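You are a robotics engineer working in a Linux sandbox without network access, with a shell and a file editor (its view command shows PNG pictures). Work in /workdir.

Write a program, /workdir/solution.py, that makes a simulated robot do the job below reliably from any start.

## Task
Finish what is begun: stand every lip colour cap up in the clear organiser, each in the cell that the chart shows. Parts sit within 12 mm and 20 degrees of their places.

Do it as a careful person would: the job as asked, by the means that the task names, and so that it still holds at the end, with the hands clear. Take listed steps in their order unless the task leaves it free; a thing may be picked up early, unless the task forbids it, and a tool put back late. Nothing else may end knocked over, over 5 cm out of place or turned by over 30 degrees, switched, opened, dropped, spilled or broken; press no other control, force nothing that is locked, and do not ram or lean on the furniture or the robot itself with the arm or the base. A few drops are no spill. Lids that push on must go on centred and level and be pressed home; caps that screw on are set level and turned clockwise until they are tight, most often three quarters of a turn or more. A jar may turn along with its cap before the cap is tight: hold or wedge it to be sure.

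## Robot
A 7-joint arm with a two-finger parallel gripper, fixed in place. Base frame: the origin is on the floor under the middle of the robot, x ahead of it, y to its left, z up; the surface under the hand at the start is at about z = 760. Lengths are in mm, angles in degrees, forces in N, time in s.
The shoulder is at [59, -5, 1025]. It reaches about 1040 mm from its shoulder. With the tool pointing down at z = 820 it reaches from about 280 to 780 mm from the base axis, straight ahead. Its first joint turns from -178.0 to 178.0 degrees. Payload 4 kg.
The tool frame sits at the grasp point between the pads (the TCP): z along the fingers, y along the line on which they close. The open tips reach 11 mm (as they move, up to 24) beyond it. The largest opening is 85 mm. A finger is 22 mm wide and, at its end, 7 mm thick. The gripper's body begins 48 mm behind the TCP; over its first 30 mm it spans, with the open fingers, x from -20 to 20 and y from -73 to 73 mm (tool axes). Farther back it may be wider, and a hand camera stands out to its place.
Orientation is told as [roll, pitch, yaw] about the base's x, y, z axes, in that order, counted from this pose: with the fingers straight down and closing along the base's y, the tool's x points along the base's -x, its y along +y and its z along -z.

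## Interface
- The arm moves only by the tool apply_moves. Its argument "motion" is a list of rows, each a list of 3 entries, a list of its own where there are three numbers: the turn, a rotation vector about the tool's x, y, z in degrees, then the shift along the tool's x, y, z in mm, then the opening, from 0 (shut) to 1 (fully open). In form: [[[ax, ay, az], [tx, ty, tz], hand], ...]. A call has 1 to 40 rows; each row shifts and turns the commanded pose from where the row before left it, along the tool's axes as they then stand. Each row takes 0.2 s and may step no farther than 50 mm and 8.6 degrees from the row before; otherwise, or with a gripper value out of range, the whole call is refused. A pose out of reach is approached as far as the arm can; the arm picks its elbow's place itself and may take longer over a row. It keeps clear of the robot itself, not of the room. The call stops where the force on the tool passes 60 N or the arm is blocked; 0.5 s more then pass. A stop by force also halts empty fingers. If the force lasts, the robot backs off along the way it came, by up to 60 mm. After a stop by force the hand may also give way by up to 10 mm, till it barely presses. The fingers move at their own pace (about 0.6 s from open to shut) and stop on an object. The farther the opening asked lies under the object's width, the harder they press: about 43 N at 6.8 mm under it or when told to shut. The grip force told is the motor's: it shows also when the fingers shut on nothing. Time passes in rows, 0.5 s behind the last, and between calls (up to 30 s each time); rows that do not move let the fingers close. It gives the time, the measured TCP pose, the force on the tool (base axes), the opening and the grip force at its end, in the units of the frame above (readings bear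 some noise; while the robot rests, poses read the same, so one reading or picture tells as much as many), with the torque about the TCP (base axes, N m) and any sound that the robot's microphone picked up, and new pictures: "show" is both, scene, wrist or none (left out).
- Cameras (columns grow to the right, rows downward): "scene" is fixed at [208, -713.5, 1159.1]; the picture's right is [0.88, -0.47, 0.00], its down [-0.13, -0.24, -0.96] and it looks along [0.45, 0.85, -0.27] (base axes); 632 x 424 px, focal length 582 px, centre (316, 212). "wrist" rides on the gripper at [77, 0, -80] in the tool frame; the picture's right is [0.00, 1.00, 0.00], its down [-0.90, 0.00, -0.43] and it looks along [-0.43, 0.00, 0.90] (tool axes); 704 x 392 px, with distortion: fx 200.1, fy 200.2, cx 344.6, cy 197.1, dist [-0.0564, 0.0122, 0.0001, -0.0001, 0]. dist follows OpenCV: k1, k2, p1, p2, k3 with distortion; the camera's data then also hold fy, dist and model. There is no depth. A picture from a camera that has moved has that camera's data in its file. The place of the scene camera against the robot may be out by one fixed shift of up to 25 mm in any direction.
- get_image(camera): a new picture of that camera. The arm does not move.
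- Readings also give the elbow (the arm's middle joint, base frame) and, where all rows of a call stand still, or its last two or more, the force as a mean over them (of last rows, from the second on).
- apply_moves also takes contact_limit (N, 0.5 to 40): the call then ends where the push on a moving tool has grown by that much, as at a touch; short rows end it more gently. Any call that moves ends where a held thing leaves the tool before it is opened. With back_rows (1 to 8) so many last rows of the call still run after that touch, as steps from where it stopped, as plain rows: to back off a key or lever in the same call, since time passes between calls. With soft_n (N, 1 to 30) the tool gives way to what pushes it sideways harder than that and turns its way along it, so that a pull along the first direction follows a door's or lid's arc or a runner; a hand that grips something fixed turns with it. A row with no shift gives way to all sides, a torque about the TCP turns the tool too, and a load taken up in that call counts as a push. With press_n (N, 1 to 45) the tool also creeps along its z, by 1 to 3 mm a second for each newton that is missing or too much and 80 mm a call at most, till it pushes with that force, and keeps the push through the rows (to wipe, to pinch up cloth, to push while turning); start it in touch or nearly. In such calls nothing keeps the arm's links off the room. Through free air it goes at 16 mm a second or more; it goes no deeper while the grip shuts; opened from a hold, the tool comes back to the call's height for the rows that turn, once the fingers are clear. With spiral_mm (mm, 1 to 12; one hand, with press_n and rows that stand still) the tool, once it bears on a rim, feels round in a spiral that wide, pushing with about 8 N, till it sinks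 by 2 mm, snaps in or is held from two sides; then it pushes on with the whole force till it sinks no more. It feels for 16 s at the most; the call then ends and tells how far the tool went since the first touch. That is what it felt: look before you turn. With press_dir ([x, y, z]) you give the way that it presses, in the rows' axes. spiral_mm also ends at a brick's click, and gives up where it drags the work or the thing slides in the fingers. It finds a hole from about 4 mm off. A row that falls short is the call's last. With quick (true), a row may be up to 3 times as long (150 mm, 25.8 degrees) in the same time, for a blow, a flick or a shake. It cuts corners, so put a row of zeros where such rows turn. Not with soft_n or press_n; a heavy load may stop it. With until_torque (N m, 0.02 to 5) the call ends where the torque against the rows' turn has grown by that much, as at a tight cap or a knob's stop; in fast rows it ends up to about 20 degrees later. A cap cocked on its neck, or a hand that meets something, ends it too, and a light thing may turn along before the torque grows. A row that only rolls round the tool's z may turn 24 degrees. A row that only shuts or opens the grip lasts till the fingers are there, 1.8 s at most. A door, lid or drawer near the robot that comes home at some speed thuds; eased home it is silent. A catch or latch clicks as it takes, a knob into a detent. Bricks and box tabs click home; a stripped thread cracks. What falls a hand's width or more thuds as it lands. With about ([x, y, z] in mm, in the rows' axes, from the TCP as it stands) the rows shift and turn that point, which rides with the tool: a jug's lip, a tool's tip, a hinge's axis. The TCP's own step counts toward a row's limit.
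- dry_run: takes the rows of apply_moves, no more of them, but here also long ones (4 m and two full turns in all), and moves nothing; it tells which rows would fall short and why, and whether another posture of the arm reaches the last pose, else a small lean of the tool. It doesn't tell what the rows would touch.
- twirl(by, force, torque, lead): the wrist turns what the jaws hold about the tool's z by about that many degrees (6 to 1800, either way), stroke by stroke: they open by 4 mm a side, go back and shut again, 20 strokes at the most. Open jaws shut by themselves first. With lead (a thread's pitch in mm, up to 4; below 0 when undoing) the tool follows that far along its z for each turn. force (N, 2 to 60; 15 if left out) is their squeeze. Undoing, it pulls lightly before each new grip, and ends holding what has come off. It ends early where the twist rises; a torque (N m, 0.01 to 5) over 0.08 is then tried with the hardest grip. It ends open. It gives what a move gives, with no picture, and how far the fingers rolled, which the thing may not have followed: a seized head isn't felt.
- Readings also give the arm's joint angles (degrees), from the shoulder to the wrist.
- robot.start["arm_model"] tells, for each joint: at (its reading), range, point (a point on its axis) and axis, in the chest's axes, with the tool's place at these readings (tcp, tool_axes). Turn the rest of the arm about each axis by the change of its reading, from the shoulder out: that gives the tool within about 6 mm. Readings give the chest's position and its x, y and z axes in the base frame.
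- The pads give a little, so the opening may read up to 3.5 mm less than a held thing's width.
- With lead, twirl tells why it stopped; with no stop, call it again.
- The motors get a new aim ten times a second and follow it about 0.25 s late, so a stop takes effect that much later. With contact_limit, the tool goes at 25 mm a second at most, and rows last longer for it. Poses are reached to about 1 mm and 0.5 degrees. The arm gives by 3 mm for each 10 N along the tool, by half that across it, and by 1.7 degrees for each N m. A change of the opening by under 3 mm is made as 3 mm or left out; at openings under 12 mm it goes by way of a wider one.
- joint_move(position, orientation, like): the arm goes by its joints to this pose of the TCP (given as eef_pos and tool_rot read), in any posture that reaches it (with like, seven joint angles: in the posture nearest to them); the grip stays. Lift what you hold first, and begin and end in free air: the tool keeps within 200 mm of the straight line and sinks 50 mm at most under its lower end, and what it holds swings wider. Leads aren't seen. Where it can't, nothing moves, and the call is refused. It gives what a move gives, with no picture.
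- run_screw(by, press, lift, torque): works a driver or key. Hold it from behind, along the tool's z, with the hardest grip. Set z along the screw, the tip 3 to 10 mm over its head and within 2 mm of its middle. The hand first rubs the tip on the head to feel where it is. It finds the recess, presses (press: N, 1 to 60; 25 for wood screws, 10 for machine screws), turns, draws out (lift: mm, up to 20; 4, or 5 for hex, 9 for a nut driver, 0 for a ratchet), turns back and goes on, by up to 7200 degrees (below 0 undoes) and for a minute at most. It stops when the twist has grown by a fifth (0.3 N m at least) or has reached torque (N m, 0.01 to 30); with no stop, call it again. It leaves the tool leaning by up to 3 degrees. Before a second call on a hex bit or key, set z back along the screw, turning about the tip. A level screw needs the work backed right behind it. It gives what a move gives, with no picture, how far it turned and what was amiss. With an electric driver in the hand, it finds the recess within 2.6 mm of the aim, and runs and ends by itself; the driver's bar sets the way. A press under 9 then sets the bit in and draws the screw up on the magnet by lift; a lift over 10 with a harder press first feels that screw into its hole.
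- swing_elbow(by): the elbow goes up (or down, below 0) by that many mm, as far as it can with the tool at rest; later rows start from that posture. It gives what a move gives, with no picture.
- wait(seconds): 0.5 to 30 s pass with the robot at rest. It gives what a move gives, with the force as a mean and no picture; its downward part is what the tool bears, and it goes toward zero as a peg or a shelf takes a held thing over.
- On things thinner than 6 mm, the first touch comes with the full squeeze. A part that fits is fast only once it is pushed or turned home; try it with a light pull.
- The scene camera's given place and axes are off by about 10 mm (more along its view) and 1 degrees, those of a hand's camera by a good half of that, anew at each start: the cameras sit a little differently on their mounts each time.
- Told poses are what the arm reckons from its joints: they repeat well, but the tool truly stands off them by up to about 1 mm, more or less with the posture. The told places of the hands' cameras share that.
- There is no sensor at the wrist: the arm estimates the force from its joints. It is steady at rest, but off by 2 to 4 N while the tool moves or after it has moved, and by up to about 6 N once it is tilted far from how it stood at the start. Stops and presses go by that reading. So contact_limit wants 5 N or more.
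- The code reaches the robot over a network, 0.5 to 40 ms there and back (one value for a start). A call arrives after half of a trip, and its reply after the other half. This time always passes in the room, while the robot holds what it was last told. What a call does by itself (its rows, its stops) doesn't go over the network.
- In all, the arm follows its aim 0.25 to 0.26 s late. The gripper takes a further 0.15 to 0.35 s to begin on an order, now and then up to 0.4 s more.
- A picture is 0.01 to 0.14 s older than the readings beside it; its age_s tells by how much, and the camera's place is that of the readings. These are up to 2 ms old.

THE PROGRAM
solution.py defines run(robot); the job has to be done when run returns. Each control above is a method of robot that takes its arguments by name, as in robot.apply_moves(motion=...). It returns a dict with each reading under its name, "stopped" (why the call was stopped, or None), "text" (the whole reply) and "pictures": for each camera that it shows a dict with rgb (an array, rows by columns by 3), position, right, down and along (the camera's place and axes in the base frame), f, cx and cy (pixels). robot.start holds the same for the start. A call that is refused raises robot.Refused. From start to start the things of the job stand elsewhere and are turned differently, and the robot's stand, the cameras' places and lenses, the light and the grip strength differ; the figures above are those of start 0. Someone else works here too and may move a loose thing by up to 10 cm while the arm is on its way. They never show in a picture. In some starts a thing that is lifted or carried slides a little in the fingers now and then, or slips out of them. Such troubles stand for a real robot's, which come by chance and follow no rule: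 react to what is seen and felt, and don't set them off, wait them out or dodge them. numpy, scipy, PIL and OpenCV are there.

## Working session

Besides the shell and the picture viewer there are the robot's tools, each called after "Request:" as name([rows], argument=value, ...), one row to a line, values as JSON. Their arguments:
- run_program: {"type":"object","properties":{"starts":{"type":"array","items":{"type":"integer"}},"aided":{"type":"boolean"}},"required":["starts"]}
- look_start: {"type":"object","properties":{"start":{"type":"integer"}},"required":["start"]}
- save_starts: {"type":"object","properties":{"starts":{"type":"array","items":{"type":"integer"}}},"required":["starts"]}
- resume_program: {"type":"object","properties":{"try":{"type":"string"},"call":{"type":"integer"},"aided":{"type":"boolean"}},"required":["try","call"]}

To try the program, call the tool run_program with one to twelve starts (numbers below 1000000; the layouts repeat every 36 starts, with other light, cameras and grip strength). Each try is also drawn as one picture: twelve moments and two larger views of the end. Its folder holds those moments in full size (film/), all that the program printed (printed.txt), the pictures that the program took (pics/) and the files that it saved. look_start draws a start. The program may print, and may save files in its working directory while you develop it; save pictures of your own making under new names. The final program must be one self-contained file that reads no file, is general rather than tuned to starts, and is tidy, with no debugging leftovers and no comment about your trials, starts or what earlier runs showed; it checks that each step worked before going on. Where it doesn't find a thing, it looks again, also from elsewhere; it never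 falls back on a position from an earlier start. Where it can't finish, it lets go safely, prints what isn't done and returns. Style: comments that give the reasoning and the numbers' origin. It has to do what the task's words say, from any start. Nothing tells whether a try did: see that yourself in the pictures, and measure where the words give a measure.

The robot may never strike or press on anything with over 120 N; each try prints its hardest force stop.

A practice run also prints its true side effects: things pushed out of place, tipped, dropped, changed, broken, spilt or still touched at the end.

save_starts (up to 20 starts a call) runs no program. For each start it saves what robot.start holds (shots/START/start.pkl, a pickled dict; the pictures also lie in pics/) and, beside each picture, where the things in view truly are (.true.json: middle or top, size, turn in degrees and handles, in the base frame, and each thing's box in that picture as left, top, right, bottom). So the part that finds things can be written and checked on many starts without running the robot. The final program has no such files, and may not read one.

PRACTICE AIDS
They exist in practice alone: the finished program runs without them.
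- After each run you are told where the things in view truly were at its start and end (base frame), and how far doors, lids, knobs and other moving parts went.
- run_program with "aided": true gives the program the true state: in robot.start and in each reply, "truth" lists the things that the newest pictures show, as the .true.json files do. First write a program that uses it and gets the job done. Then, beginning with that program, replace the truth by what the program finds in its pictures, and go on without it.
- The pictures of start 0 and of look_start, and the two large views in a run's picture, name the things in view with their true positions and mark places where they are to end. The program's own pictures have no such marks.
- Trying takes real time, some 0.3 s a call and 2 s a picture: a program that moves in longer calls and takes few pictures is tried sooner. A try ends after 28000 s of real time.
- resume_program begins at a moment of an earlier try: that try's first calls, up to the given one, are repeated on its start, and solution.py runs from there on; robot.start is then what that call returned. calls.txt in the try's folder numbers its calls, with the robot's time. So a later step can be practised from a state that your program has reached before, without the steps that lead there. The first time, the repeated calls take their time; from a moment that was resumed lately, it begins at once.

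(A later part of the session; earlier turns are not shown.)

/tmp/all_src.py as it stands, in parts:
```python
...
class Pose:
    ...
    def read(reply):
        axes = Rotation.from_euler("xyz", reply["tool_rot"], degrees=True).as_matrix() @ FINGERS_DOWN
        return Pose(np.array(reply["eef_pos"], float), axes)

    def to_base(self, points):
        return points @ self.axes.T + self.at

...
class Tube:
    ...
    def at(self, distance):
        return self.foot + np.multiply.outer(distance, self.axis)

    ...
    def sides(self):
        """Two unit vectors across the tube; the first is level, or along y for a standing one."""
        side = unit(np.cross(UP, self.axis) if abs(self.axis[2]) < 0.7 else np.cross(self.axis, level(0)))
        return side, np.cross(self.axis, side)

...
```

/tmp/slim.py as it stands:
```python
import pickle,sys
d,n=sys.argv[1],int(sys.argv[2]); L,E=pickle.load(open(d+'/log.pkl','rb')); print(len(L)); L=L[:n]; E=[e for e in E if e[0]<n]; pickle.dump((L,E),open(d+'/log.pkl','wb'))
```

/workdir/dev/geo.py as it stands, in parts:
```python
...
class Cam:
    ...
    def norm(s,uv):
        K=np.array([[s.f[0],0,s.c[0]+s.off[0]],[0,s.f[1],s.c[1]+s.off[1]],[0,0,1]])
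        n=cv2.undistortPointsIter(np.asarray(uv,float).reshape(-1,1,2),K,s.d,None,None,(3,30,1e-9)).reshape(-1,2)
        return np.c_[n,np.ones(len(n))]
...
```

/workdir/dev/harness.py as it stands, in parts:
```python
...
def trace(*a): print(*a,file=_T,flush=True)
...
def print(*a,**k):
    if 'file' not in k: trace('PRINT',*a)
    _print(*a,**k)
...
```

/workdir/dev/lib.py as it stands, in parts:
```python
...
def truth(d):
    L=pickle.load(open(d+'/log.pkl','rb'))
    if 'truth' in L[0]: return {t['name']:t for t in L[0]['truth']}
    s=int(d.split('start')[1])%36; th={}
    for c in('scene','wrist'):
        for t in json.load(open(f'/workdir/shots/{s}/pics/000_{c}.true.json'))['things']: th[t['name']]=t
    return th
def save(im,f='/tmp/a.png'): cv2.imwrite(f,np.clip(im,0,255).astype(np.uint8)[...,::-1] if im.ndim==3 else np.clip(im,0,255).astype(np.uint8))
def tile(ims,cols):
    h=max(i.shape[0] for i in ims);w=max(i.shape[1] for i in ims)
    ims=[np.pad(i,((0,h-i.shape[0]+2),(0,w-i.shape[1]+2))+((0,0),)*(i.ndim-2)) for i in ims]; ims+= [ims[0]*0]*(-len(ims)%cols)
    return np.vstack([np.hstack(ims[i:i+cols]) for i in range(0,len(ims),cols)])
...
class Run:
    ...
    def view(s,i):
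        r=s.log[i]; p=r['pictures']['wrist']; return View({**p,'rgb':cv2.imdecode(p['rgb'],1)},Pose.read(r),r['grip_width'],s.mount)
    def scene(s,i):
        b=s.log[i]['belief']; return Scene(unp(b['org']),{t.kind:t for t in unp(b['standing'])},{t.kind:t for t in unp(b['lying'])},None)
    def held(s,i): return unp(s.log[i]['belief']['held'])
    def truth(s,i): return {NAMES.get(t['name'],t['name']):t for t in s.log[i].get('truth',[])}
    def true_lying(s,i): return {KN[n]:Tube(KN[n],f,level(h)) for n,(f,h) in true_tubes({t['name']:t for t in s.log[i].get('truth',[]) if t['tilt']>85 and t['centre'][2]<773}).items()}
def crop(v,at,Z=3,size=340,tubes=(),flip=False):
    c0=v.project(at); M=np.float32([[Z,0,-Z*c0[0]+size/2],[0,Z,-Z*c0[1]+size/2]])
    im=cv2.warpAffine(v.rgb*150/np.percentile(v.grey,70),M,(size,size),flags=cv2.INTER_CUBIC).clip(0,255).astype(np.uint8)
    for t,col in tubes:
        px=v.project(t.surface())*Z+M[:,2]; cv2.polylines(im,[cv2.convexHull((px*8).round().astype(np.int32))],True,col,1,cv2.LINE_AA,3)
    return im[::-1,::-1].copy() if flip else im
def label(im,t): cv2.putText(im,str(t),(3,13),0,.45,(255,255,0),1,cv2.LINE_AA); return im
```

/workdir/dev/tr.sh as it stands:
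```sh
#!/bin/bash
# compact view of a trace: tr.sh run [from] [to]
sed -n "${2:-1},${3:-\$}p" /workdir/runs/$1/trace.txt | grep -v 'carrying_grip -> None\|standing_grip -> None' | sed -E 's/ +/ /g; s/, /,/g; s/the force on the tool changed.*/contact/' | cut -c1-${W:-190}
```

```bash
cd /workdir; python /tmp/slim.py runs/015_start13 700; python /tmp/slim.py runs/015_start100 640; python /tmp/slim.py runs/015_start101 780; python - <<'E'
import glob,os,re
for s,n in {13:700,100:640,101:780,19:950,102:720,103:650,104:290,105:220}.items():
    for f in glob.glob(f'/workdir/runs/015_start{s}/pics/*'):
        if int(os.path.basename(f).split('_')[0])>n: os.remove(f)
E
du -sh runs/015*|tr '\n' ' '; W=185 dev/tr.sh 015_start105 296 346
```

```text
4455
3745
1148
114M	runs/015_start100 187M	runs/015_start101 74M	runs/015_start102 75M	runs/015_start103 30M	runs/015_start104 29M	runs/015_start105 181M	runs/015_start13 96M	runs/015_start19 >>>> Job.refit <slim white,crusted [669.8 212.8 766.2] h172.0 z0.00>
 fit_lying -> (<slim white,crusted [670.4 214.2 766.2] h172.8 z0.00>,0.93,1.49,1.00) 0.0s
 Job.refit -> <slim white,crusted [670.4 214.2 766.2] h172.8 z0.00> 0.0s
 standing_grip -> G(P[619.5 220.6 781.5][ 0. 62. 172.8] w20.5 room3.0 cost0.1) 0.0s
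 #139 apply w327 c322 [619.3,220.7,807.2] [0.0,62.0,172.6] F [1.8,-1.4,1.3] g 20.3 0.1 J [ 42 55 1 118 -52 -57 6] 
 #140 apply w328 c324 [619.0,220.4,782.0] [0.1,61.6,172.6] F [-0.2,0.3,4.4] g 20.3 0.1 J [ 42 59 1 116 -51 -58 4] 
 #141 apply w329 c325 [619.1,220.6,782.0] [0.4,61.6,173.2] F [2.0,0.8,4.6] g 12.3 27.9 J [ 42 59 1 117 -50 -58 4] 
 #142 apply w331 c326 [618.7,220.1,826.6] [-0.1,62.6,172.8] F [1.2,-0.6,-1.4] g 12.3 27.4 J [ 43 53 2 119 -52 -56 7] PIC 
 Job.pick -> True 0.5s
>>> Job.insert 
 #143 joint w335 c330 [642.4,271.9,839.7] [37.4,36.0,-112.6] F [1.6,-0.2,0.3] g 12.3 28.0 J [ 28 44 -3 114 -28 -30 56] 
 #144 joint w338 c333 [638.0,227.3,878.8] [39.2,-3.4,-61.6] F [1.2,1.0,-0.4] g 12.3 27.4 J [ 17 35 -5 109 2 -3 98] 
 #145 joint w341 c336 [625.7,69.1,933.0] [0.1,-28.3,-1.3] F [1.1,0.3,-0.9] g 12.3 27.8 J [ 2 26 -11 103 24 25 148] 
 #146 apply w343 c337 [695.0,76.5,932.2] [-0.1,-28.6,-0.7] F [0.1,-0.8,0.2] g 12.3 27.8 J [ 1 34 -12 90 24 31 151] PIC 
 fit_organiser -> (P[697.4 13.9 760. ][180. 0. 178.9],0.93) 0.0s
 seating -> (0.50,0) 0.0s
 #147 apply w346 c342 [695.4,76.2,882.9] [-0.1,-28.5,-1.2] F [0.6,-0.1,1.1] g 12.3 27.8 J [ 4 38 -9 93 27 24 147] 
 #148 apply w347 c344 [695.4,75.9,883.7] [-0.1,-28.5,-1.2] F [1.8,-0.2,0.9] g 16.3 0.0 J [ 3 38 -9 93 27 24 147] 
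 #149 apply w349 c344 [696.3,76.3,919.3] [-0.1,-28.4,-1.2] F [0.6,0.5,0.7] g 16.3 0.1 J [ 1 35 -12 90 26 29 149] PIC 
 Job.insert -> True 0.5s
> Job.stand_up long,all pink
>> Job.advance long,all pink
 carrying_grip -> G(P[764.4 -99.3 785.1][ 0. 0. 174.2] w24.0 room3.0 cost0.4) 0.3s
>>> Job.pick <long,all pink [718.3 -94.6 768. ] h-5.8 z0.00> G(P[764.4 -99.3 785.1][ 0. 0. 174.2] w24.0 room3.0 cost0.4)
 #150 apply w351 c346 [696.1,76.5,1004.0] [-0.1,-28.3,-1.2] F [1.5,0.3,0.3] g 16.3 0.1 J [ 0 30 -16 82 21 42 155] 
 #151 joint w353 c350 [734.3,-1.2,984.0] [15.3,-10.7,-68.0] F [0.3,0.6,0.4] g 16.3 0.0 J [ -3 41 -10 62 13 60 105] 
 #152 joint w354 c353 [743.7,-59.0,966.5] [8.7,2.8,-128.3] F [2.0,0.8,0.6] g 16.3 0.0 J [-5 51 -4 43 6 78 54] 
 #153 joint w356 c356 [734.6,-95.2,949.9] [0.0,-0.1,174.2] F [0.8,0.7,1.4] g 16.3 0.1 J [-8 61 1 23 -1 96 2] 
 #154 apply w358 c358 [765.2,-99.7,830.5] [0.0,-0.1,174.2] F [0.6,0.8,1.4] g 24.3 0.1 J [-8 71 1 22 -1 87 2] PIC 
>>>> Job.refit <long,all pink [718.3 -94.6 768. ] h-5.8 z0.00>
 fit_lying -> (<red,silver cap [635.4 -54. 767.5] h110.6 z0.00>,0.69,1.07,0.41) 0.0s
 fit_lying -> (<long,all pink [720. -94.2 768. ] h-7.4 z0.00>,0.83,1.01,1.02) 0.0s
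 Job.refit -> <long,all pink [720. -94.2 768. ] h-7.4 z0.00> 0.0s
 carrying_grip -> G(P[758.2 -99.2 785.1][ 0. 0. 172.6] w24.0 room3.0 cost-0.4) 0.0s
 #155 apply w359 c360 [757.5,-98.8,811.1] [0.2,0.3,172.7] F [0.7,1.2,-0.3] g 24.3 0.1 J [-8 69 1 31 -1 80 1] 
 #156 apply w360 c362 [758.7,-99.3,785.0] [0.0,-0.1,172.7] F [1.2,1.3,2.2] g 24.3 0.0 J [-8 71 1 31 -1 78 1] 
 #157 apply w361 c363 [758.7,-99.4,785.3] [0.0,-0.1,172.7] F [1.2,1.3,2.3] g 16.0 27.5 J [-8 71 1 31 -1 78 1] 
 #158 apply w363 c364 [757.7,-99.3,830.7] [0.0,-0.1,172.7] F [1.1,1.9,-1.6] g 16.0 27.3 J [-8 69 1 28 -1 84 1] PIC 
 Job.pick -> True 0.5s
>>> Job.lay_down 
 free_spot -> P[582.8 188. 785.4][ 0. 0. 17.9] 0.1s
 #159 apply w367 c366 [757.5,-99.2,855.3] [0.0,-0.1,172.7] F [1.2,0.4,-0.1] g 16.0 27.5 J [-8 68 1 25 -1 87 1] 
 #160 joint w374 c369 [700.6,-23.1,847.3] [-1.8,-0.7,-126.7] F [3.8,-1.2,11.1] g 16.0 27.1 J [ -6 58 -10 51 8 74 52] 
 #161 joint w385 c372 [604.7,73.0,846.3] [-1.3,0.0,-57.4] F [6.8,-2.9,21.9] g 16.0 27.3 J [ -4 46 -23 78 19 60 101] 
 #162 joint w394 c376 [468.1,148.5,846.0] [-1.5,-2.0,17.6] F [7.8,-2.1,28.3] g 16.0 27.7 J [ -2 35 -34 106 30 45 149] 
 #163 apply w399 c377 [576.5,191.3,846.4] [-1.3,-0.7,18.1] F [-0.2,-1.2,3.7] g 16.0 27.9 J [ 3 48 -34 80 30 60 155] PIC STOP stopped in row 6: the force on the tool passed its limit at 
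 #164 apply w402 c378 [577.1,192.6,846.5] [-1.1,-0.6,18.0] F [-0.4,0.2,2.8] g 16.0 27.7 J [ 3 48 -34 80 30 60 155] STOP stopped in row 3: contact
 #165 apply w404 c379 [583.0,191.2,846.5] [-0.3,-1.1,17.6] F [-5.2,2.8,24.8] g 16.0 27.9 J [ 2 49 -34 79 30 60 156] 
PRINT Looking again: something lies on the free spot.
>> Job.survey 
```

```bash
cd /workdir; W=185 dev/tr.sh 015_start104 445 510 | grep -v fit_lying
```

```text
 #209 apply w484 c499 [557.3,296.0,1175.3] [-0.1,20.0,-179.7] F [-1.1,0.8,2.2] g 49.9 0.0 J [ 41 26 8 53 8 85 -34] 
 #210 joint w486 c502 [756.7,-48.5,880.2] [0.1,0.1,173.9] F [-0.2,0.3,0.2] g 49.9 0.0 J [-4 66 2 26 -1 88 -2] 
 #211 apply w488 c503 [756.6,-47.0,830.0] [-0.2,-0.2,173.9] F [-1.2,0.3,0.9] g 49.9 0.0 J [-4 67 1 31 -2 82 -2] PIC 
>>>> Job.refit <long,all pink [718.5 -43.6 768. ] h-6.2 z0.00>
 Job.refit -> <long,all pink [719.3 -43.7 768. ] h-6.2 z0.00> 0.1s
 carrying_grip -> G(P[757.6 -47.9 785.1][ 0. 0. 173.8] w24.0 room3.0 cost-0.4) 0.1s
 #212 apply w490 c505 [758.5,-48.8,819.2] [-0.2,0.1,173.5] F [-0.1,-0.6,11.6] g 24.1 0.1 J [-4 68 1 32 -2 80 -2] 
 #213 apply w491 c506 [759.3,-49.3,819.1] [-0.5,-0.2,173.5] F [-1.0,-0.5,2.6] g 24.1 0.1 J [-4 68 1 31 -2 81 -2] STOP stopped in row 4: contact
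 #214 apply w492 c507 [756.1,-46.7,829.1] [0.6,0.5,174.1] F [-0.5,0.6,1.1] g 24.1 0.0 J [-3 66 2 34 -1 80 -2] 
 Job.pick -> False 1.2s
>> Job.advance long,all pink
 carrying_grip -> G(P[688.2 -43.9 787.9][-10. -0. 173.8] w24.0 room3.0 cost0.8) 0.6s
>>> Job.pick <long,all pink [719.3 -43.7 768. ] h-6.2 z0.00> G(P[688.2 -43.9 787.9][-10. -0. 173.8] w24.0 room3.0 cost0.8)
 #215 apply w494 c509 [756.1,-46.4,879.3] [0.6,0.5,174.1] F [-1.9,0.8,-0.5] g 24.1 0.0 J [-3 65 2 28 -1 87 -2] 
 #216 joint w495 c511 [688.3,-43.6,953.4] [-10.1,0.0,174.0] F [-2.0,1.3,0.5] g 24.1 0.1 J [-10 49 -1 48 -9 83 4] 
 #217 apply w498 c513 [690.7,-45.2,845.2] [-10.5,1.4,173.7] F [-3.6,-0.4,19.9] g 86.4 1.4 J [-10 54 -2 60 -10 66 7] PIC 
>>>> Job.refit <long,all pink [719.3 -43.7 768. ] h-6.2 z0.00>
 Job.refit -> <long,all pink [719.3 -43.7 768. ] h-7.0 z0.00> 0.1s
 carrying_grip -> G(P[688.2 -43.4 787.9][-10. 0. 173.] w24.0 room3.0 cost0.1) 0.1s
 #218 apply w507 c520 [684.9,-42.7,801.7] [-9.5,-1.5,173.1] F [-2.1,1.1,-2.1] g 24.1 0.0 J [-9 58 -1 60 -9 65 6] 
 #219 apply w511 c522 [688.3,-44.3,789.2] [-10.0,-0.1,172.7] F [-1.6,-0.8,3.5] g 24.1 0.0 J [-10 58 -2 62 -10 61 6] 
 #220 apply w514 c523 [688.8,-43.7,789.6] [-10.1,0.1,172.6] F [0.2,0.4,3.3] g 15.9 22.5 J [-10 58 -2 62 -10 61 6] 
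 #221 apply w518 c524 [687.1,-43.1,831.4] [-9.7,0.0,173.1] F [-0.6,1.0,-1.3] g 15.9 22.6 J [-9 55 -2 60 -9 66 6] PIC 
 Job.pick -> True 0.8s
>>> Job.lay_down 
 free_spot -> P[647.3 228.5 789.7][-10. 0. 19.1] 0.1s
 #222 apply w522 c526 [557.2,-35.0,855.7] [-9.7,0.0,173.1] F [-1.6,-0.4,1.3] g 15.9 22.4 J [-12 37 -3 92 -10 52 9] 
 #223 joint w525 c530 [583.0,43.9,844.7] [-3.7,1.9,-116.0] F [-2.9,-1.3,-0.2] g 15.9 22.5 J [ -3 43 -10 83 4 57 58] 
 #224 joint w528 c533 [604.6,128.1,837.5] [-3.7,-1.6,-47.2] F [-1.5,-0.6,0.3] g 15.9 23.1 J [ 6 48 -16 75 17 62 107] 
 #225 joint w530 c536 [618.8,219.0,835.1] [-10.0,-0.1,19.2] F [-1.5,1.4,2.1] g 15.9 22.7 J [ 17 53 -21 67 29 67 157] 
 #226 apply w532 c537 [647.3,227.8,811.1] [-10.0,-0.1,19.2] F [-0.4,0.7,2.1] g 15.9 23.2 J [ 18 59 -20 59 30 69 158] PIC 
 #227 apply w534 c539 [647.5,228.7,792.2] [-10.1,0.3,19.2] F [-0.2,1.3,5.5] g 15.9 22.7 J [ 18 60 -20 59 30 67 158] 
 #228 apply w535 c541 [647.0,228.4,832.0] [-10.0,0.1,18.9] F [-1.9,0.2,2.4] g 26.1 0.1 J [ 17 57 -21 58 29 71 159] 
>> Job.advance long,all pink
 standing_grip -> G(P[561.6 194.7 781.5][ 0. 62. -160.8] w24.0 room3.0 cost0.0) 0.0s
>>> Job.pick <long,all pink [620.2 215.1 768. ] h-160.8 z0.00> G(P[561.6 194.7 781.5][ 0. 62. -160.8] w24.0 room3.0 cost0.0)
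 #229 apply w537 c543 [646.8,228.1,857.8] [-10.0,0.1,18.8] F [-1.7,1.2,1.3] g 26.1 0.0 J [ 17 56 -22 56 29 74 160] 
 #230 joint w538 c546 [623.5,308.8,828.6] [17.8,-6.6,-32.8] F [-1.1,-0.9,0.3] g 26.1 0.1 J [ 18 47 -16 83 16 33 109] 
 #231 joint w540 c550 [595.5,303.9,862.5] [33.2,25.1,-86.0] F [-1.1,0.7,2.5] g 26.1 0.0 J [ 17 37 -12 111 5 -8 57] 
 #232 joint w541 c553 [561.7,194.6,947.3] [0.4,62.0,-160.2] F [0.3,0.1,2.5] g 26.1 0.1 J [ 16 28 -9 139 -8 -49 7] 
 #233 apply w544 c555 [560.6,194.8,825.4] [0.1,62.0,-161.0] F [0.2,-0.5,1.7] g 85.3 0.1 J [ 18 54 -7 140 -6 -76 5] PIC 
>>>> Job.refit <long,all pink [620.2 215.1 768. ] h-160.8 z0.00>
 Job.refit -> <long,all pink [617.5 214.8 768. ] h-159.6 z0.00> 0.0s
 standing_grip -> G(P[559.4 193.1 781.5][ 0. 62. -159.6] w24.0 room3.0 cost0.0) 0.0s
 #234 apply w546 c557 [559.9,194.0,807.1] [-0.5,61.9,-159.8] F [0.6,-0.4,1.2] g 23.5 0.1 J [ 16 57 -6 139 -2 -78 5] 
 #235 apply w547 c559 [559.7,193.2,782.4] [0.5,62.0,-159.4] F [-0.7,-0.9,0.9] g 24.1 0.0 J [ 17 62 -6 138 -2 -82 5] 
 #236 apply w548 c560 [559.6,193.2,782.5] [0.5,62.0,-159.4] F [-0.6,-0.8,1.0] g 15.9 22.9 J [ 17 62 -6 138 -2 -83 5] 
 #237 apply w551 c562 [558.9,192.3,826.6] [-0.5,61.9,-159.8] F [-1.0,0.2,1.9] g 15.9 22.7 J [ 16 54 -7 140 -2 -76 5] PIC 
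 Job.pick -> True 1.2s
>>> Job.insert 
 #238 apply w554 c563 [559.3,192.3,876.6] [-0.5,62.1,-159.8] F [-0.3,1.5,1.0] g 15.9 22.9 J [ 16 43 -7 142 -3 -66 5] 
 #239 joint w557 c566 [593.9,212.2,866.2] [42.2,30.4,-92.7] F [1.0,0.4,1.7] g 15.9 22.4 J [ 13 36 -8 127 6 -33 52] 
 #240 joint w561 c570 [619.2,178.8,896.4] [36.9,-10.4,-53.8] F [-0.4,0.5,1.1] g 15.9 22.8 J [ 9 30 -9 113 28 -1 87] 
 #241 joint w566 c574 [624.8,91.6,970.9] [0.1,-28.0,-1.2] F [-1.2,0.9,2.5] g 15.9 22.0 J [ 4 24 -12 99 22 32 149] 
 #242 apply w569 c575 [694.3,102.2,944.9] [-0.2,-28.1,-1.2] F [-2.2,0.6,0.5] g 15.9 22.2 J [ 5 34 -11 87 24 34 149] PIC 
 fit_organiser -> (P[694.2 66.9 760. ][ 180. 0. -179.9],0.16) 0.0s
PRINT Looking again: the organiser is no longer where it was.
>> Job.survey 
 #243 apply w571 c576 [625.4,91.9,945.0] [-0.1,-28.0,-1.3] F [-0.9,-1.0,0.9] g 15.9 23.3 J [ 6 26 -9 101 24 28 147] 
```

```bash
cd /workdir; W=165 dev/tr.sh 015_start104 412 446; cat > /tmp/v.py <<'E'
exec(open('/workdir/dev/lib.py').read())
fs=sorted(glob.glob('/workdir/runs/015_start104/pics/*_wrist.png'),key=lambda f:int(os.path.basename(f).split('_')[0]))
fs=[f for f in fs if int(os.path.basename(f).split('_')[0]) in (193,194,195,196,197,198,199,200,211,217,221,242)]
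save(tile([label(cv2.resize(cv2.imread(f)[...,::-1],None,fx=.8,fy=.8,interpolation=cv2.INTER_AREA),os.path.basename(f)) for f in fs[-6:]],3))
E
python /tmp/v.py
```

```text
 #192 apply w434 c450 [695.9,126.1,918.9] [0.1,-28.2,-1.4] F [-1.3,0.9,1.9] g 16.5 0.1 J [ 12 36 -5 88 21 30 148] PIC 
 Job.insert -> True 0.9s
> Job.stand_up long,all pink
>> Job.advance long,all pink
 carrying_grip -> G(P[764.8 -49.3 785.1][ 0. 0. 173.] w24.0 room3.0 cost0.4) 0.3s
>>> Job.pick <long,all pink [718.9 -43.7 768. ] h-7.0 z0.00> G(P[764.8 -49.3 785.1][ 0. 0. 173.] w24.0 room3.0 cost0.4)
 #193 apply w436 c452 [666.5,120.7,1004.0] [0.1,-28.2,-1.4] F [-1.0,0.6,2.9] g 16.5 0.0 J [ 9 27 -9 87 19 41 151] 
 #194 joint w437 c456 [715.0,52.7,987.4] [15.5,-11.4,-67.9] F [-1.9,1.9,2.0] g 16.5 0.1 J [ 5 38 -6 67 13 58 100] 
 #195 joint w439 c459 [736.1,-4.0,969.0] [8.8,2.8,-128.3] F [-1.1,-0.5,2.7] g 16.5 0.1 J [ 1 49 -2 46 5 76 49] 
 #196 joint w440 c463 [735.1,-47.3,950.0] [-0.1,0.1,172.8] F [-1.4,1.5,1.2] g 16.5 0.0 J [-4 59 2 27 -2 94 -2] 
 #197 apply w444 c465 [771.3,-56.5,864.0] [-0.8,1.3,173.2] F [6.0,-5.7,36.5] g 72.5 0.0 J [-5 69 2 22 -3 88 -1] PIC 
>>>> Job.refit <long,all pink [718.9 -43.7 768. ] h-7.0 z0.00>
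 fit_lying -> (<red,silver cap [633.7 -2.6 767.5] h108.6 z0.00>,0.33,1.02,0.91) 0.0s
 fit_lying -> (<red,silver cap [635.8 -8.9 767.5] h108.2 z0.00>,0.35,0.94,0.97) 0.1s
PRINT Looking again: red,silver cap is no longer where it was.
>> Job.survey 
 #198 apply w447 c467 [697.8,-42.0,992.0] [0.1,0.0,173.3] F [1.1,-0.2,-0.7] g 84.7 0.0 J [-3 51 2 38 -2 92 -2] 
 #199 joint w449 c470 [593.2,-157.3,1000.2] [-5.4,10.2,178.7] F [-0.8,0.2,1.3] g 84.7 0.1 J [-22 30 -1 76 -9 67 23] 
 #200 joint w450 c472 [427.2,-204.1,975.2] [-0.4,20.0,-179.9] F [-1.1,-0.4,1.1] g 84.7 0.0 J [-38 10 0 114 -19 42 51] 
 #201 apply w452 c474 [545.5,-260.2,974.5] [0.4,19.8,179.8] F [-1.2,-0.7,3.2] g 84.7 0.1 J [-33 25 2 91 -16 48 43] PIC 
 #202 apply w454 c475 [704.6,-259.5,975.8] [0.0,20.1,-179.9] F [-0.7,-0.8,1.8] g 84.7 0.0 J [-24 44 4 58 -13 61 31] PIC 
 #203 apply w456 c477 [704.9,-69.8,975.5] [0.0,20.2,-179.8] F [-1.2,-0.5,1.5] g 84.7 0.0 J [-4 36 6 73 -8 52 13] PIC 
 #204 apply w458 c479 [545.0,-69.9,975.1] [-0.1,19.9,179.5] F [-2.3,0.6,1.7] g 84.7 0.0 J [ -7 16 5 105 -8 40 16] PIC 
 #205 apply w460 c480 [544.1,120.4,974.9] [0.3,20.0,-179.6] F [-0.1,-2.2,0.9] g 84.7 0.1 J [ 22 17 6 103 6 40 -21] PIC 
 #206 apply w462 c482 [705.0,119.2,974.6] [-0.1,19.9,179.8] F [-2.2,1.7,1.8] g 84.7 0.0 J [ 15 37 4 71 2 53 -13] PIC 
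 #207 apply w464 c484 [584.5,310.1,975.2] [0.0,20.1,179.8] F [-0.4,-0.2,2.8] g 84.7 0.1 J [ 41 33 8 78 9 53 -39] PIC 
 fit_organiser -> (P[695.5 64.6 760. ][180. 0. 178.7],0.83) 0.3s
>> Job.advance long,all pink
 carrying_grip -> G(P[756.8 -47.8 785.1][ 0. 0. 173.8] w24.0 room3.0 cost0.3) 0.2s
>>> Job.pick <long,all pink [718.5 -43.6 768. ] h-6.2 z0.00> G(P[756.8 -47.8 785.1][ 0. 0. 173.8] w24.0 room3.0 cost0.3)
 #208 apply w482 c496 [584.4,310.0,975.4] [-0.1,20.0,-179.7] F [-0.4,-0.2,3.2] g 49.9 0.1 J [ 41 33 8 79 8 53 -39] 
 #209 apply w484 c499 [557.3,296.0,1175.3] [-0.1,20.0,-179.7] F [-1.1,0.8,2.2] g 49.9 0.0 J [ 41 26 8 53 8 85 -34] 
 #210 joint w486 c502 [756.7,-48.5,880.2] [0.1,0.1,173.9] F [-0.2,0.3,0.2] g 49.9 0.0 J [-4 66 2 26 -1 88 -2] 
```

View /tmp/a.png

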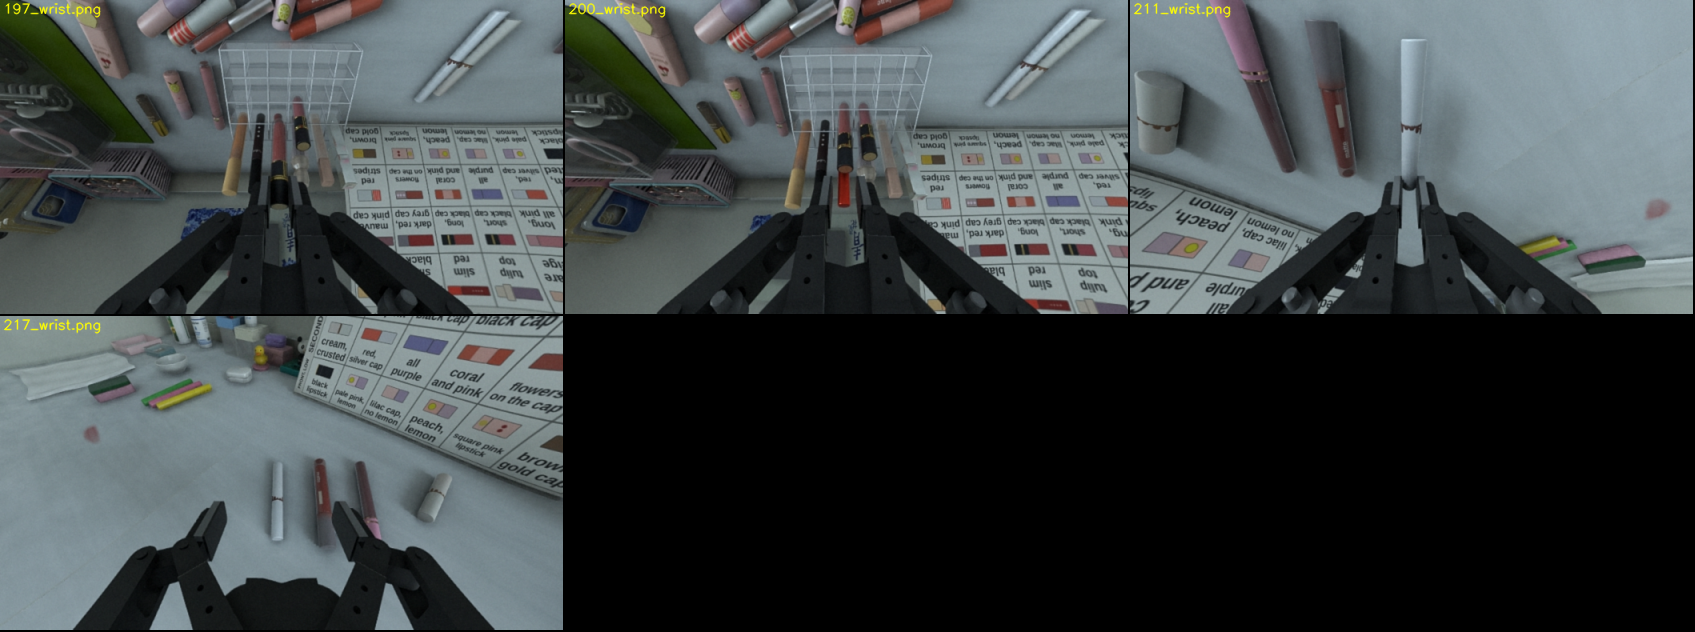

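```bash
cd /workdir; cat > dev/forces.py <<'E'
import sys,re,numpy as np
for d in sys.argv[1:]:
    out=[]; n=0; ctx=''
    for l in open(d+'/trace.txt'):
        if 'not in sight' in l:
            n+=1
            if n>1: break
        if l.startswith('>'): ctx=l.split()[1][4:]
        m=re.match(r' *#(\d+) (\w+) .* F (\[.*?\])',l)
        if m and np.linalg.norm(eval(m[3]))>9: out.append(f'#{m[1]}{ctx}:{m[2][0]}{np.linalg.norm(eval(m[3])):.0f}')
    print(d[5:],*out)
E
python dev/forces.py runs/015*; cat > /tmp/v.py <<'E'
exec(open('/workdir/dev/lib.py').read())
for d in ('015_start13','015_start100','015_start101'):
    R=Run(d); last=None; print(d)
    for i in R.pics:
        o=R.truth(i).get('clear lipstick organiser')
        if o and (last is None or o['centre']+[o['yaw']]!=last): last=o['centre']+[o['yaw']]; print('  ',i,last,R.log[i].get('belief',{}).get('ctx'))
    print('  shares',' '.join('%d:%.2f'%(i,r[1]) for i,n,a,r in R.ev if n=='fit_organiser'))
E
python /tmp/v.py
```

```text
015_start100
015_start101 #75refit:a16 #83refit:a14 #95refit:a12 #136refit:a9 #142refit:a12 #161refit:a9 #169refit:a10
015_start102 #74refit:a12 #95refit:a12 #103refit:a10 #114refit:a12 #120refit:a11 #157refit:a13 #163refit:a12 #174refit:a10
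015_start103
015_start104 #95refit:a13 #103refit:a11 #111refit:a16 #197pick:a37 #212refit:a12 #217pick:a20
015_start105 #160lay_down:j12 #161lay_down:j23 #162lay_down:j29 #165lay_down:a25 #166survey:a23
015_start13 #80refit:a13 #136refit:a9 #311refit:a13
015_start19 #73refit:a12 #81refit:a13 #115refit:a9 #173refit:a10 #210refit:a12 #218refit:a10 #230refit:a9 #247refit:a10 #253refit:a10 #267refit:a14 #326refit:a11 #470refit:a13
015_start13
   2 [478.0, 102.0, 791.0, -94.0] None
   625 [478.0, 105.0, 791.0, -94.0] ['Job.stand_up', 'Job.advance', 'Job.insert']
   632 [478.0, 105.0, 791.0, -95.0] ['Job.stand_up', 'Job.advance', 'Job.insert']
   646 [480.0, 102.0, 791.0, -93.0] ['Job.stand_up', 'Job.advance', 'Job.insert']
   648 [486.0, 93.0, 791.0, -91.0] ['Job.stand_up', 'Job.advance', 'Job.insert']
   656 [487.0, 92.0, 791.0, -91.0] ['Job.stand_up', 'Job.advance', 'Job.insert']
  shares 8:0.80 35:0.98 70:0.66 121:0.98 164:0.98 192:0.98 223:0.95 240:1.00 270:0.99 355:0.98 371:1.00 388:0.48 388:0.27 397:0.50 397:0.24 406:0.51 420:0.48 420:0.26 429:0.46 429:0.26 438:0.52 451:0.50 451:0.20 460:0.44 460:0.25 469:0.51 496:0.49 496:0.24 505:0.46 505:0.16 514:0.50 525:0.49 525:0.24 534:0.44 534:0.25 543:0.52 592:0.97 609:0.98 625:0.84 646:1.00 672:0.13 682:0.28 682:0.25 691:0.25 691:0.26
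015_start100
   2 [697.0, -86.0, 791.0, -91.0] None
  shares 8:0.90 43:0.95 91:0.80 103:0.97 135:0.99 170:0.95 203:0.95 220:0.98 237:0.97 317:1.00 334:0.97 364:0.91 379:0.99 396:0.95 426:0.95 455:0.86 487:0.97 520:0.93 537:0.67 565:0.60 593:0.30 604:0.32 604:0.31 613:0.35 613:0.24 622:0.40 622:0.22 631:0.34 631:0.28
015_start101
   2 [697.0, -36.0, 791.0, -91.0] None
   371 [698.0, -36.0, 791.0, -92.0] ['Job.stand_up', 'Job.advance', 'Job.pick']
  shares 8:0.93 41:0.97 125:0.98 194:0.97 222:0.96 255:0.98 272:0.99 289:0.97 342:1.00 360:0.67 380:0.79 404:1.00 450:0.97 467:0.98 495:0.96 511:0.95 540:0.97 555:0.80 601:0.80 629:0.60 645:0.37 656:0.51 673:0.43 703:0.23 714:0.45 714:0.20 723:0.42 723:0.24 732:0.51 748:0.27 759:0.47 759:0.20 768:0.44 768:0.25 777:0.50 777:0.25
```

```bash
cd /workdir; cat > /tmp/v.py <<'E'
exec(open('/workdir/dev/lib.py').read())
ims=[]
for d in ('015_start101','015_start13'):
    R=Run(d); last=None
    for i,n,a,r in R.ev:
        if n=='Job.refit': last=(i,r)
        if n=='Job.pick' and r is False and i<330:
            j,t=last; v=R.view(j); S=R.scene(j+1); T=R.true_lying(j)
            g=[x for x in range(j+1,i+1)]; low=min(g,key=lambda x:R.log[x]['eef_pos'][2]); p=Pose.read(R.log[low])
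            tt=T.get(t.kind); e=(t.at(20)-tt.at(20))@tt.sides()[0] if tt else np.nan; e2=(t.top-tt.top)@tt.sides()[0] if tt else np.nan
            print(d[9:],j,t.kind.name,'err foot %.1f top %.1f'%(e,e2),'rot',R.log[low]['tool_rot'],'z',p.at[2],'w',[R.log[x]['grip_width'] for x in g],'st %.0f'%((p.to_base(np.array([0,0,20]))-t.foot)@t.axis),'Fz',[R.log[x]['wrist_force'][2] for x in g][1:3])
            im=crop(v,t.middle,2.2,300,[(x,(0,255,0)) for x in T.values() if math.dist(x.middle,t.middle)<45]+[(t,(255,255,0))])
            ims.append(label(im,j))
save(tile(ims[:15],5))
E
python /tmp/v.py
```

```text
101 73 short, black cap err foot -1.8 top 0.3 rot [0.0, 0.0, -5.5] z 794.9 w [16.6, 19.2, 16.6] st 36 Fz [15.0, 1.3]
101 81 short, black cap err foot -0.2 top -1.3 rot [-0.5, 11.9, 172.9] z 793.8 w [16.6, 16.3, 16.6] st 36 Fz [12.5, 0.7]
101 93 short, black cap err foot 0.2 top 2.0 rot [-0.2, 0.1, 175.7] z 789.9 w [19.5, 20.8, 19.5] st 80 Fz [11.1, 1.1]
101 134 long, black cap err foot nan top nan rot [0.3, 0.1, -1.0] z 790.3 w [16.6, 16.6, 16.6] st 50 Fz [8.3, -0.8]
101 140 long, black cap err foot nan top nan rot [0.0, -12.1, -2.0] z 793.1 w [16.6, 17.6, 16.6] st 58 Fz [11.1, 0.8]
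101 151 long, black cap err foot nan top nan rot [-0.4, 11.7, -179.8] z 790.8 w [19.5, 19.5, 19.5] st 65 Fz [6.9, 0.5]
101 159 long, black cap err foot nan top nan rot [0.3, 0.1, 0.5] z 789.8 w [19.8, 19.8, 19.8] st 86 Fz [8.6, 0.6]
101 167 long, black cap err foot nan top nan rot [-0.1, 0.2, -178.8] z 789.3 w [19.8, 19.8, 19.8] st 94 Fz [8.6, 0.0]
13 55 long, black cap err foot -0.6 top -0.9 rot [0.6, -0.2, -6.4] z 790.1 w [17.8, 17.8, 17.8] st 6 Fz [6.5, 1.4]
13 78 short, black cap err foot -0.6 top 0.1 rot [-0.7, 0.2, 171.8] z 792.8 w [20.0, 20.0, 20.0] st 73 Fz [12.2, 0.3]
13 86 short, black cap err foot -0.7 top 0.4 rot [0.6, -0.1, -7.8] z 792.7 w [23.3, 23.3, 23.3] st 74 Fz [0.1, 1.3]
13 94 short, black cap err foot -1.4 top 1.6 rot [-0.4, 62.3, 173.3] z 786.3 w [23.3, 23.3, 23.3] st 69 Fz [2.3, 2.6]
13 134 long, black cap err foot -2.1 top -4.1 rot [0.2, -12.2, -17.6] z 790.7 w [20.0, 20.0, 20.0] st 7 Fz [7.6, 1.2]
13 302 red stripes err foot 0.1 top -0.1 rot [-0.1, -0.1, 112.9] z 796.0 w [20.0, 20.0, 20.0] st 34 Fz [3.3, 1.4]
13 309 red stripes err foot -0.3 top 0.1 rot [0.8, 0.0, -66.8] z 792.1 w [20.0, 19.6, 20.0] st 17 Fz [11.4, 1.1]
```

View /tmp/a.png

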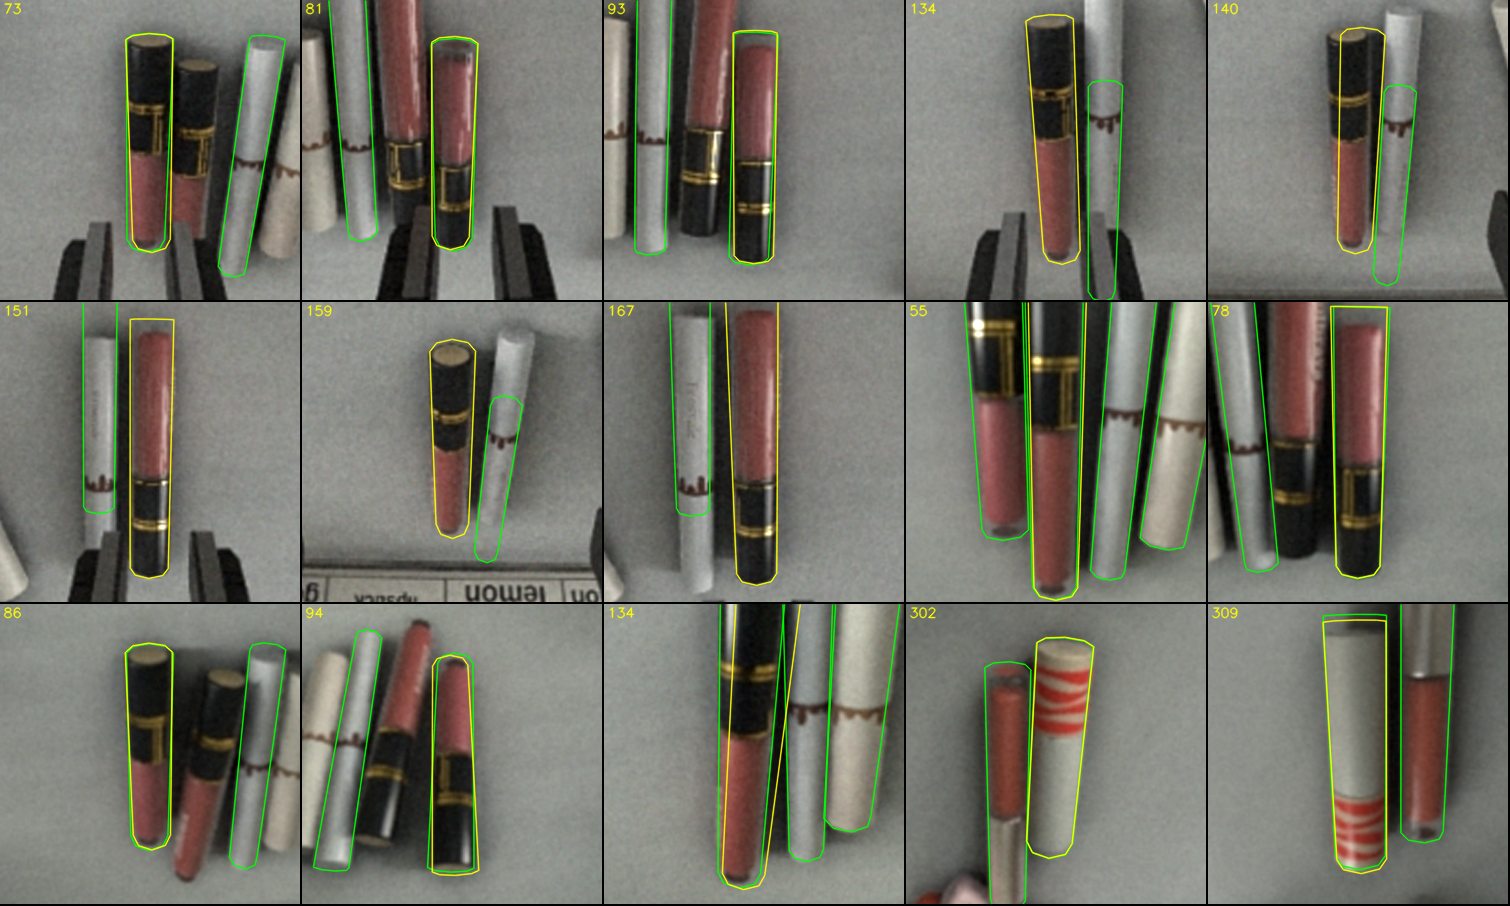

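```bash
cd /workdir; cat > dev/jumps.py <<'E'
exec(open('/workdir/dev/lib.py').read())
for d in sys.argv[1:]:
    R=Run(d); last={}; out=[]; touched={}
    for i,r in enumerate(R.log):
        h=R.held(i) if 'belief' in r else None
        if h: last.pop(h.kind.name,None); continue
        if i not in R.pics and i: continue
        for n,t in R.truth(i).items():
            c=np.array(t['centre'])
            if n in last and math.dist(c,last[n][1])>14:
                j=last[n][0]; near=min(min(math.dist(R.log[k]['eef_pos'],p) for p in (c,last[n][1])) for k in range(j,i+1))
                out.append(f"  {j}-{i} {n} {last[n][1]}->{c} yaw {last[n][2]:.0f}->{t['yaw']:.0f} tilt {t['tilt']} hand {near:.0f}")
            last[n]=(i,c,t['yaw'])
    print(d,*out,sep='\n')
E
python dev/jumps.py 015_start13 015_start100 015_start101 | cut -c1-150; cat > /tmp/v.py <<'E'
exec(open('/workdir/dev/lib.py').read())
R=Run('015_start100'); ims=[]
for i in (455,537,565,593,598,599):
    while i not in R.pics: i+=1
    v=R.view(i); S=R.scene(i); im=crop(v,S.organiser.at+[0,0,70],2.2,560); ims.append(label(im,i))
save(tile(ims,3))
E
python /tmp/v.py
```

```text
015_start13
  637-665 clear lipstick organiser [478. 105. 791.]->[487.  92. 791.] yaw -95->-91 tilt 0 hand 91
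  637-665 cream, crusted [471. 171. 798.]->[474. 152. 796.] yaw -72->-68 tilt 0 hand 77
  637-665 red, silver cap [447. 145. 796.]->[453. 126. 795.] yaw -116->-113 tilt 21 hand 66
  637-665 flowers on the cap [457.  75. 802.]->[467.  60. 802.] yaw 176->180 tilt 30 hand 92
  637-665 red stripes [461.  42. 789.]->[473.  28. 789.] yaw -106->-102 tilt 0 hand 126
  637-665 short, black cap [492. 114. 806.]->[500. 101. 806.] yaw -120->-116 tilt 0 hand 85
  637-665 long, black cap [490.  88. 813.]->[500.  76. 813.] yaw -54->-50 tilt 0 hand 92
015_start100
  282-290 red stripes [ 627. -197.  769.]->[ 611. -204.  769.] yaw 23->-157 tilt 90 hand 39
015_start101
  104-117 cream, crusted [683. 181. 768.]->[668. 242. 768.] yaw 81->111 tilt 90 hand 86
  104-117 slim white, crusted [687. 162. 766.]->[688. 182. 766.] yaw 82->-92 tilt 90 hand 79
  263-275 cream, crusted [668. 242. 768.]->[692.  53. 768.] yaw 111->-85 tilt 90 hand 91
```

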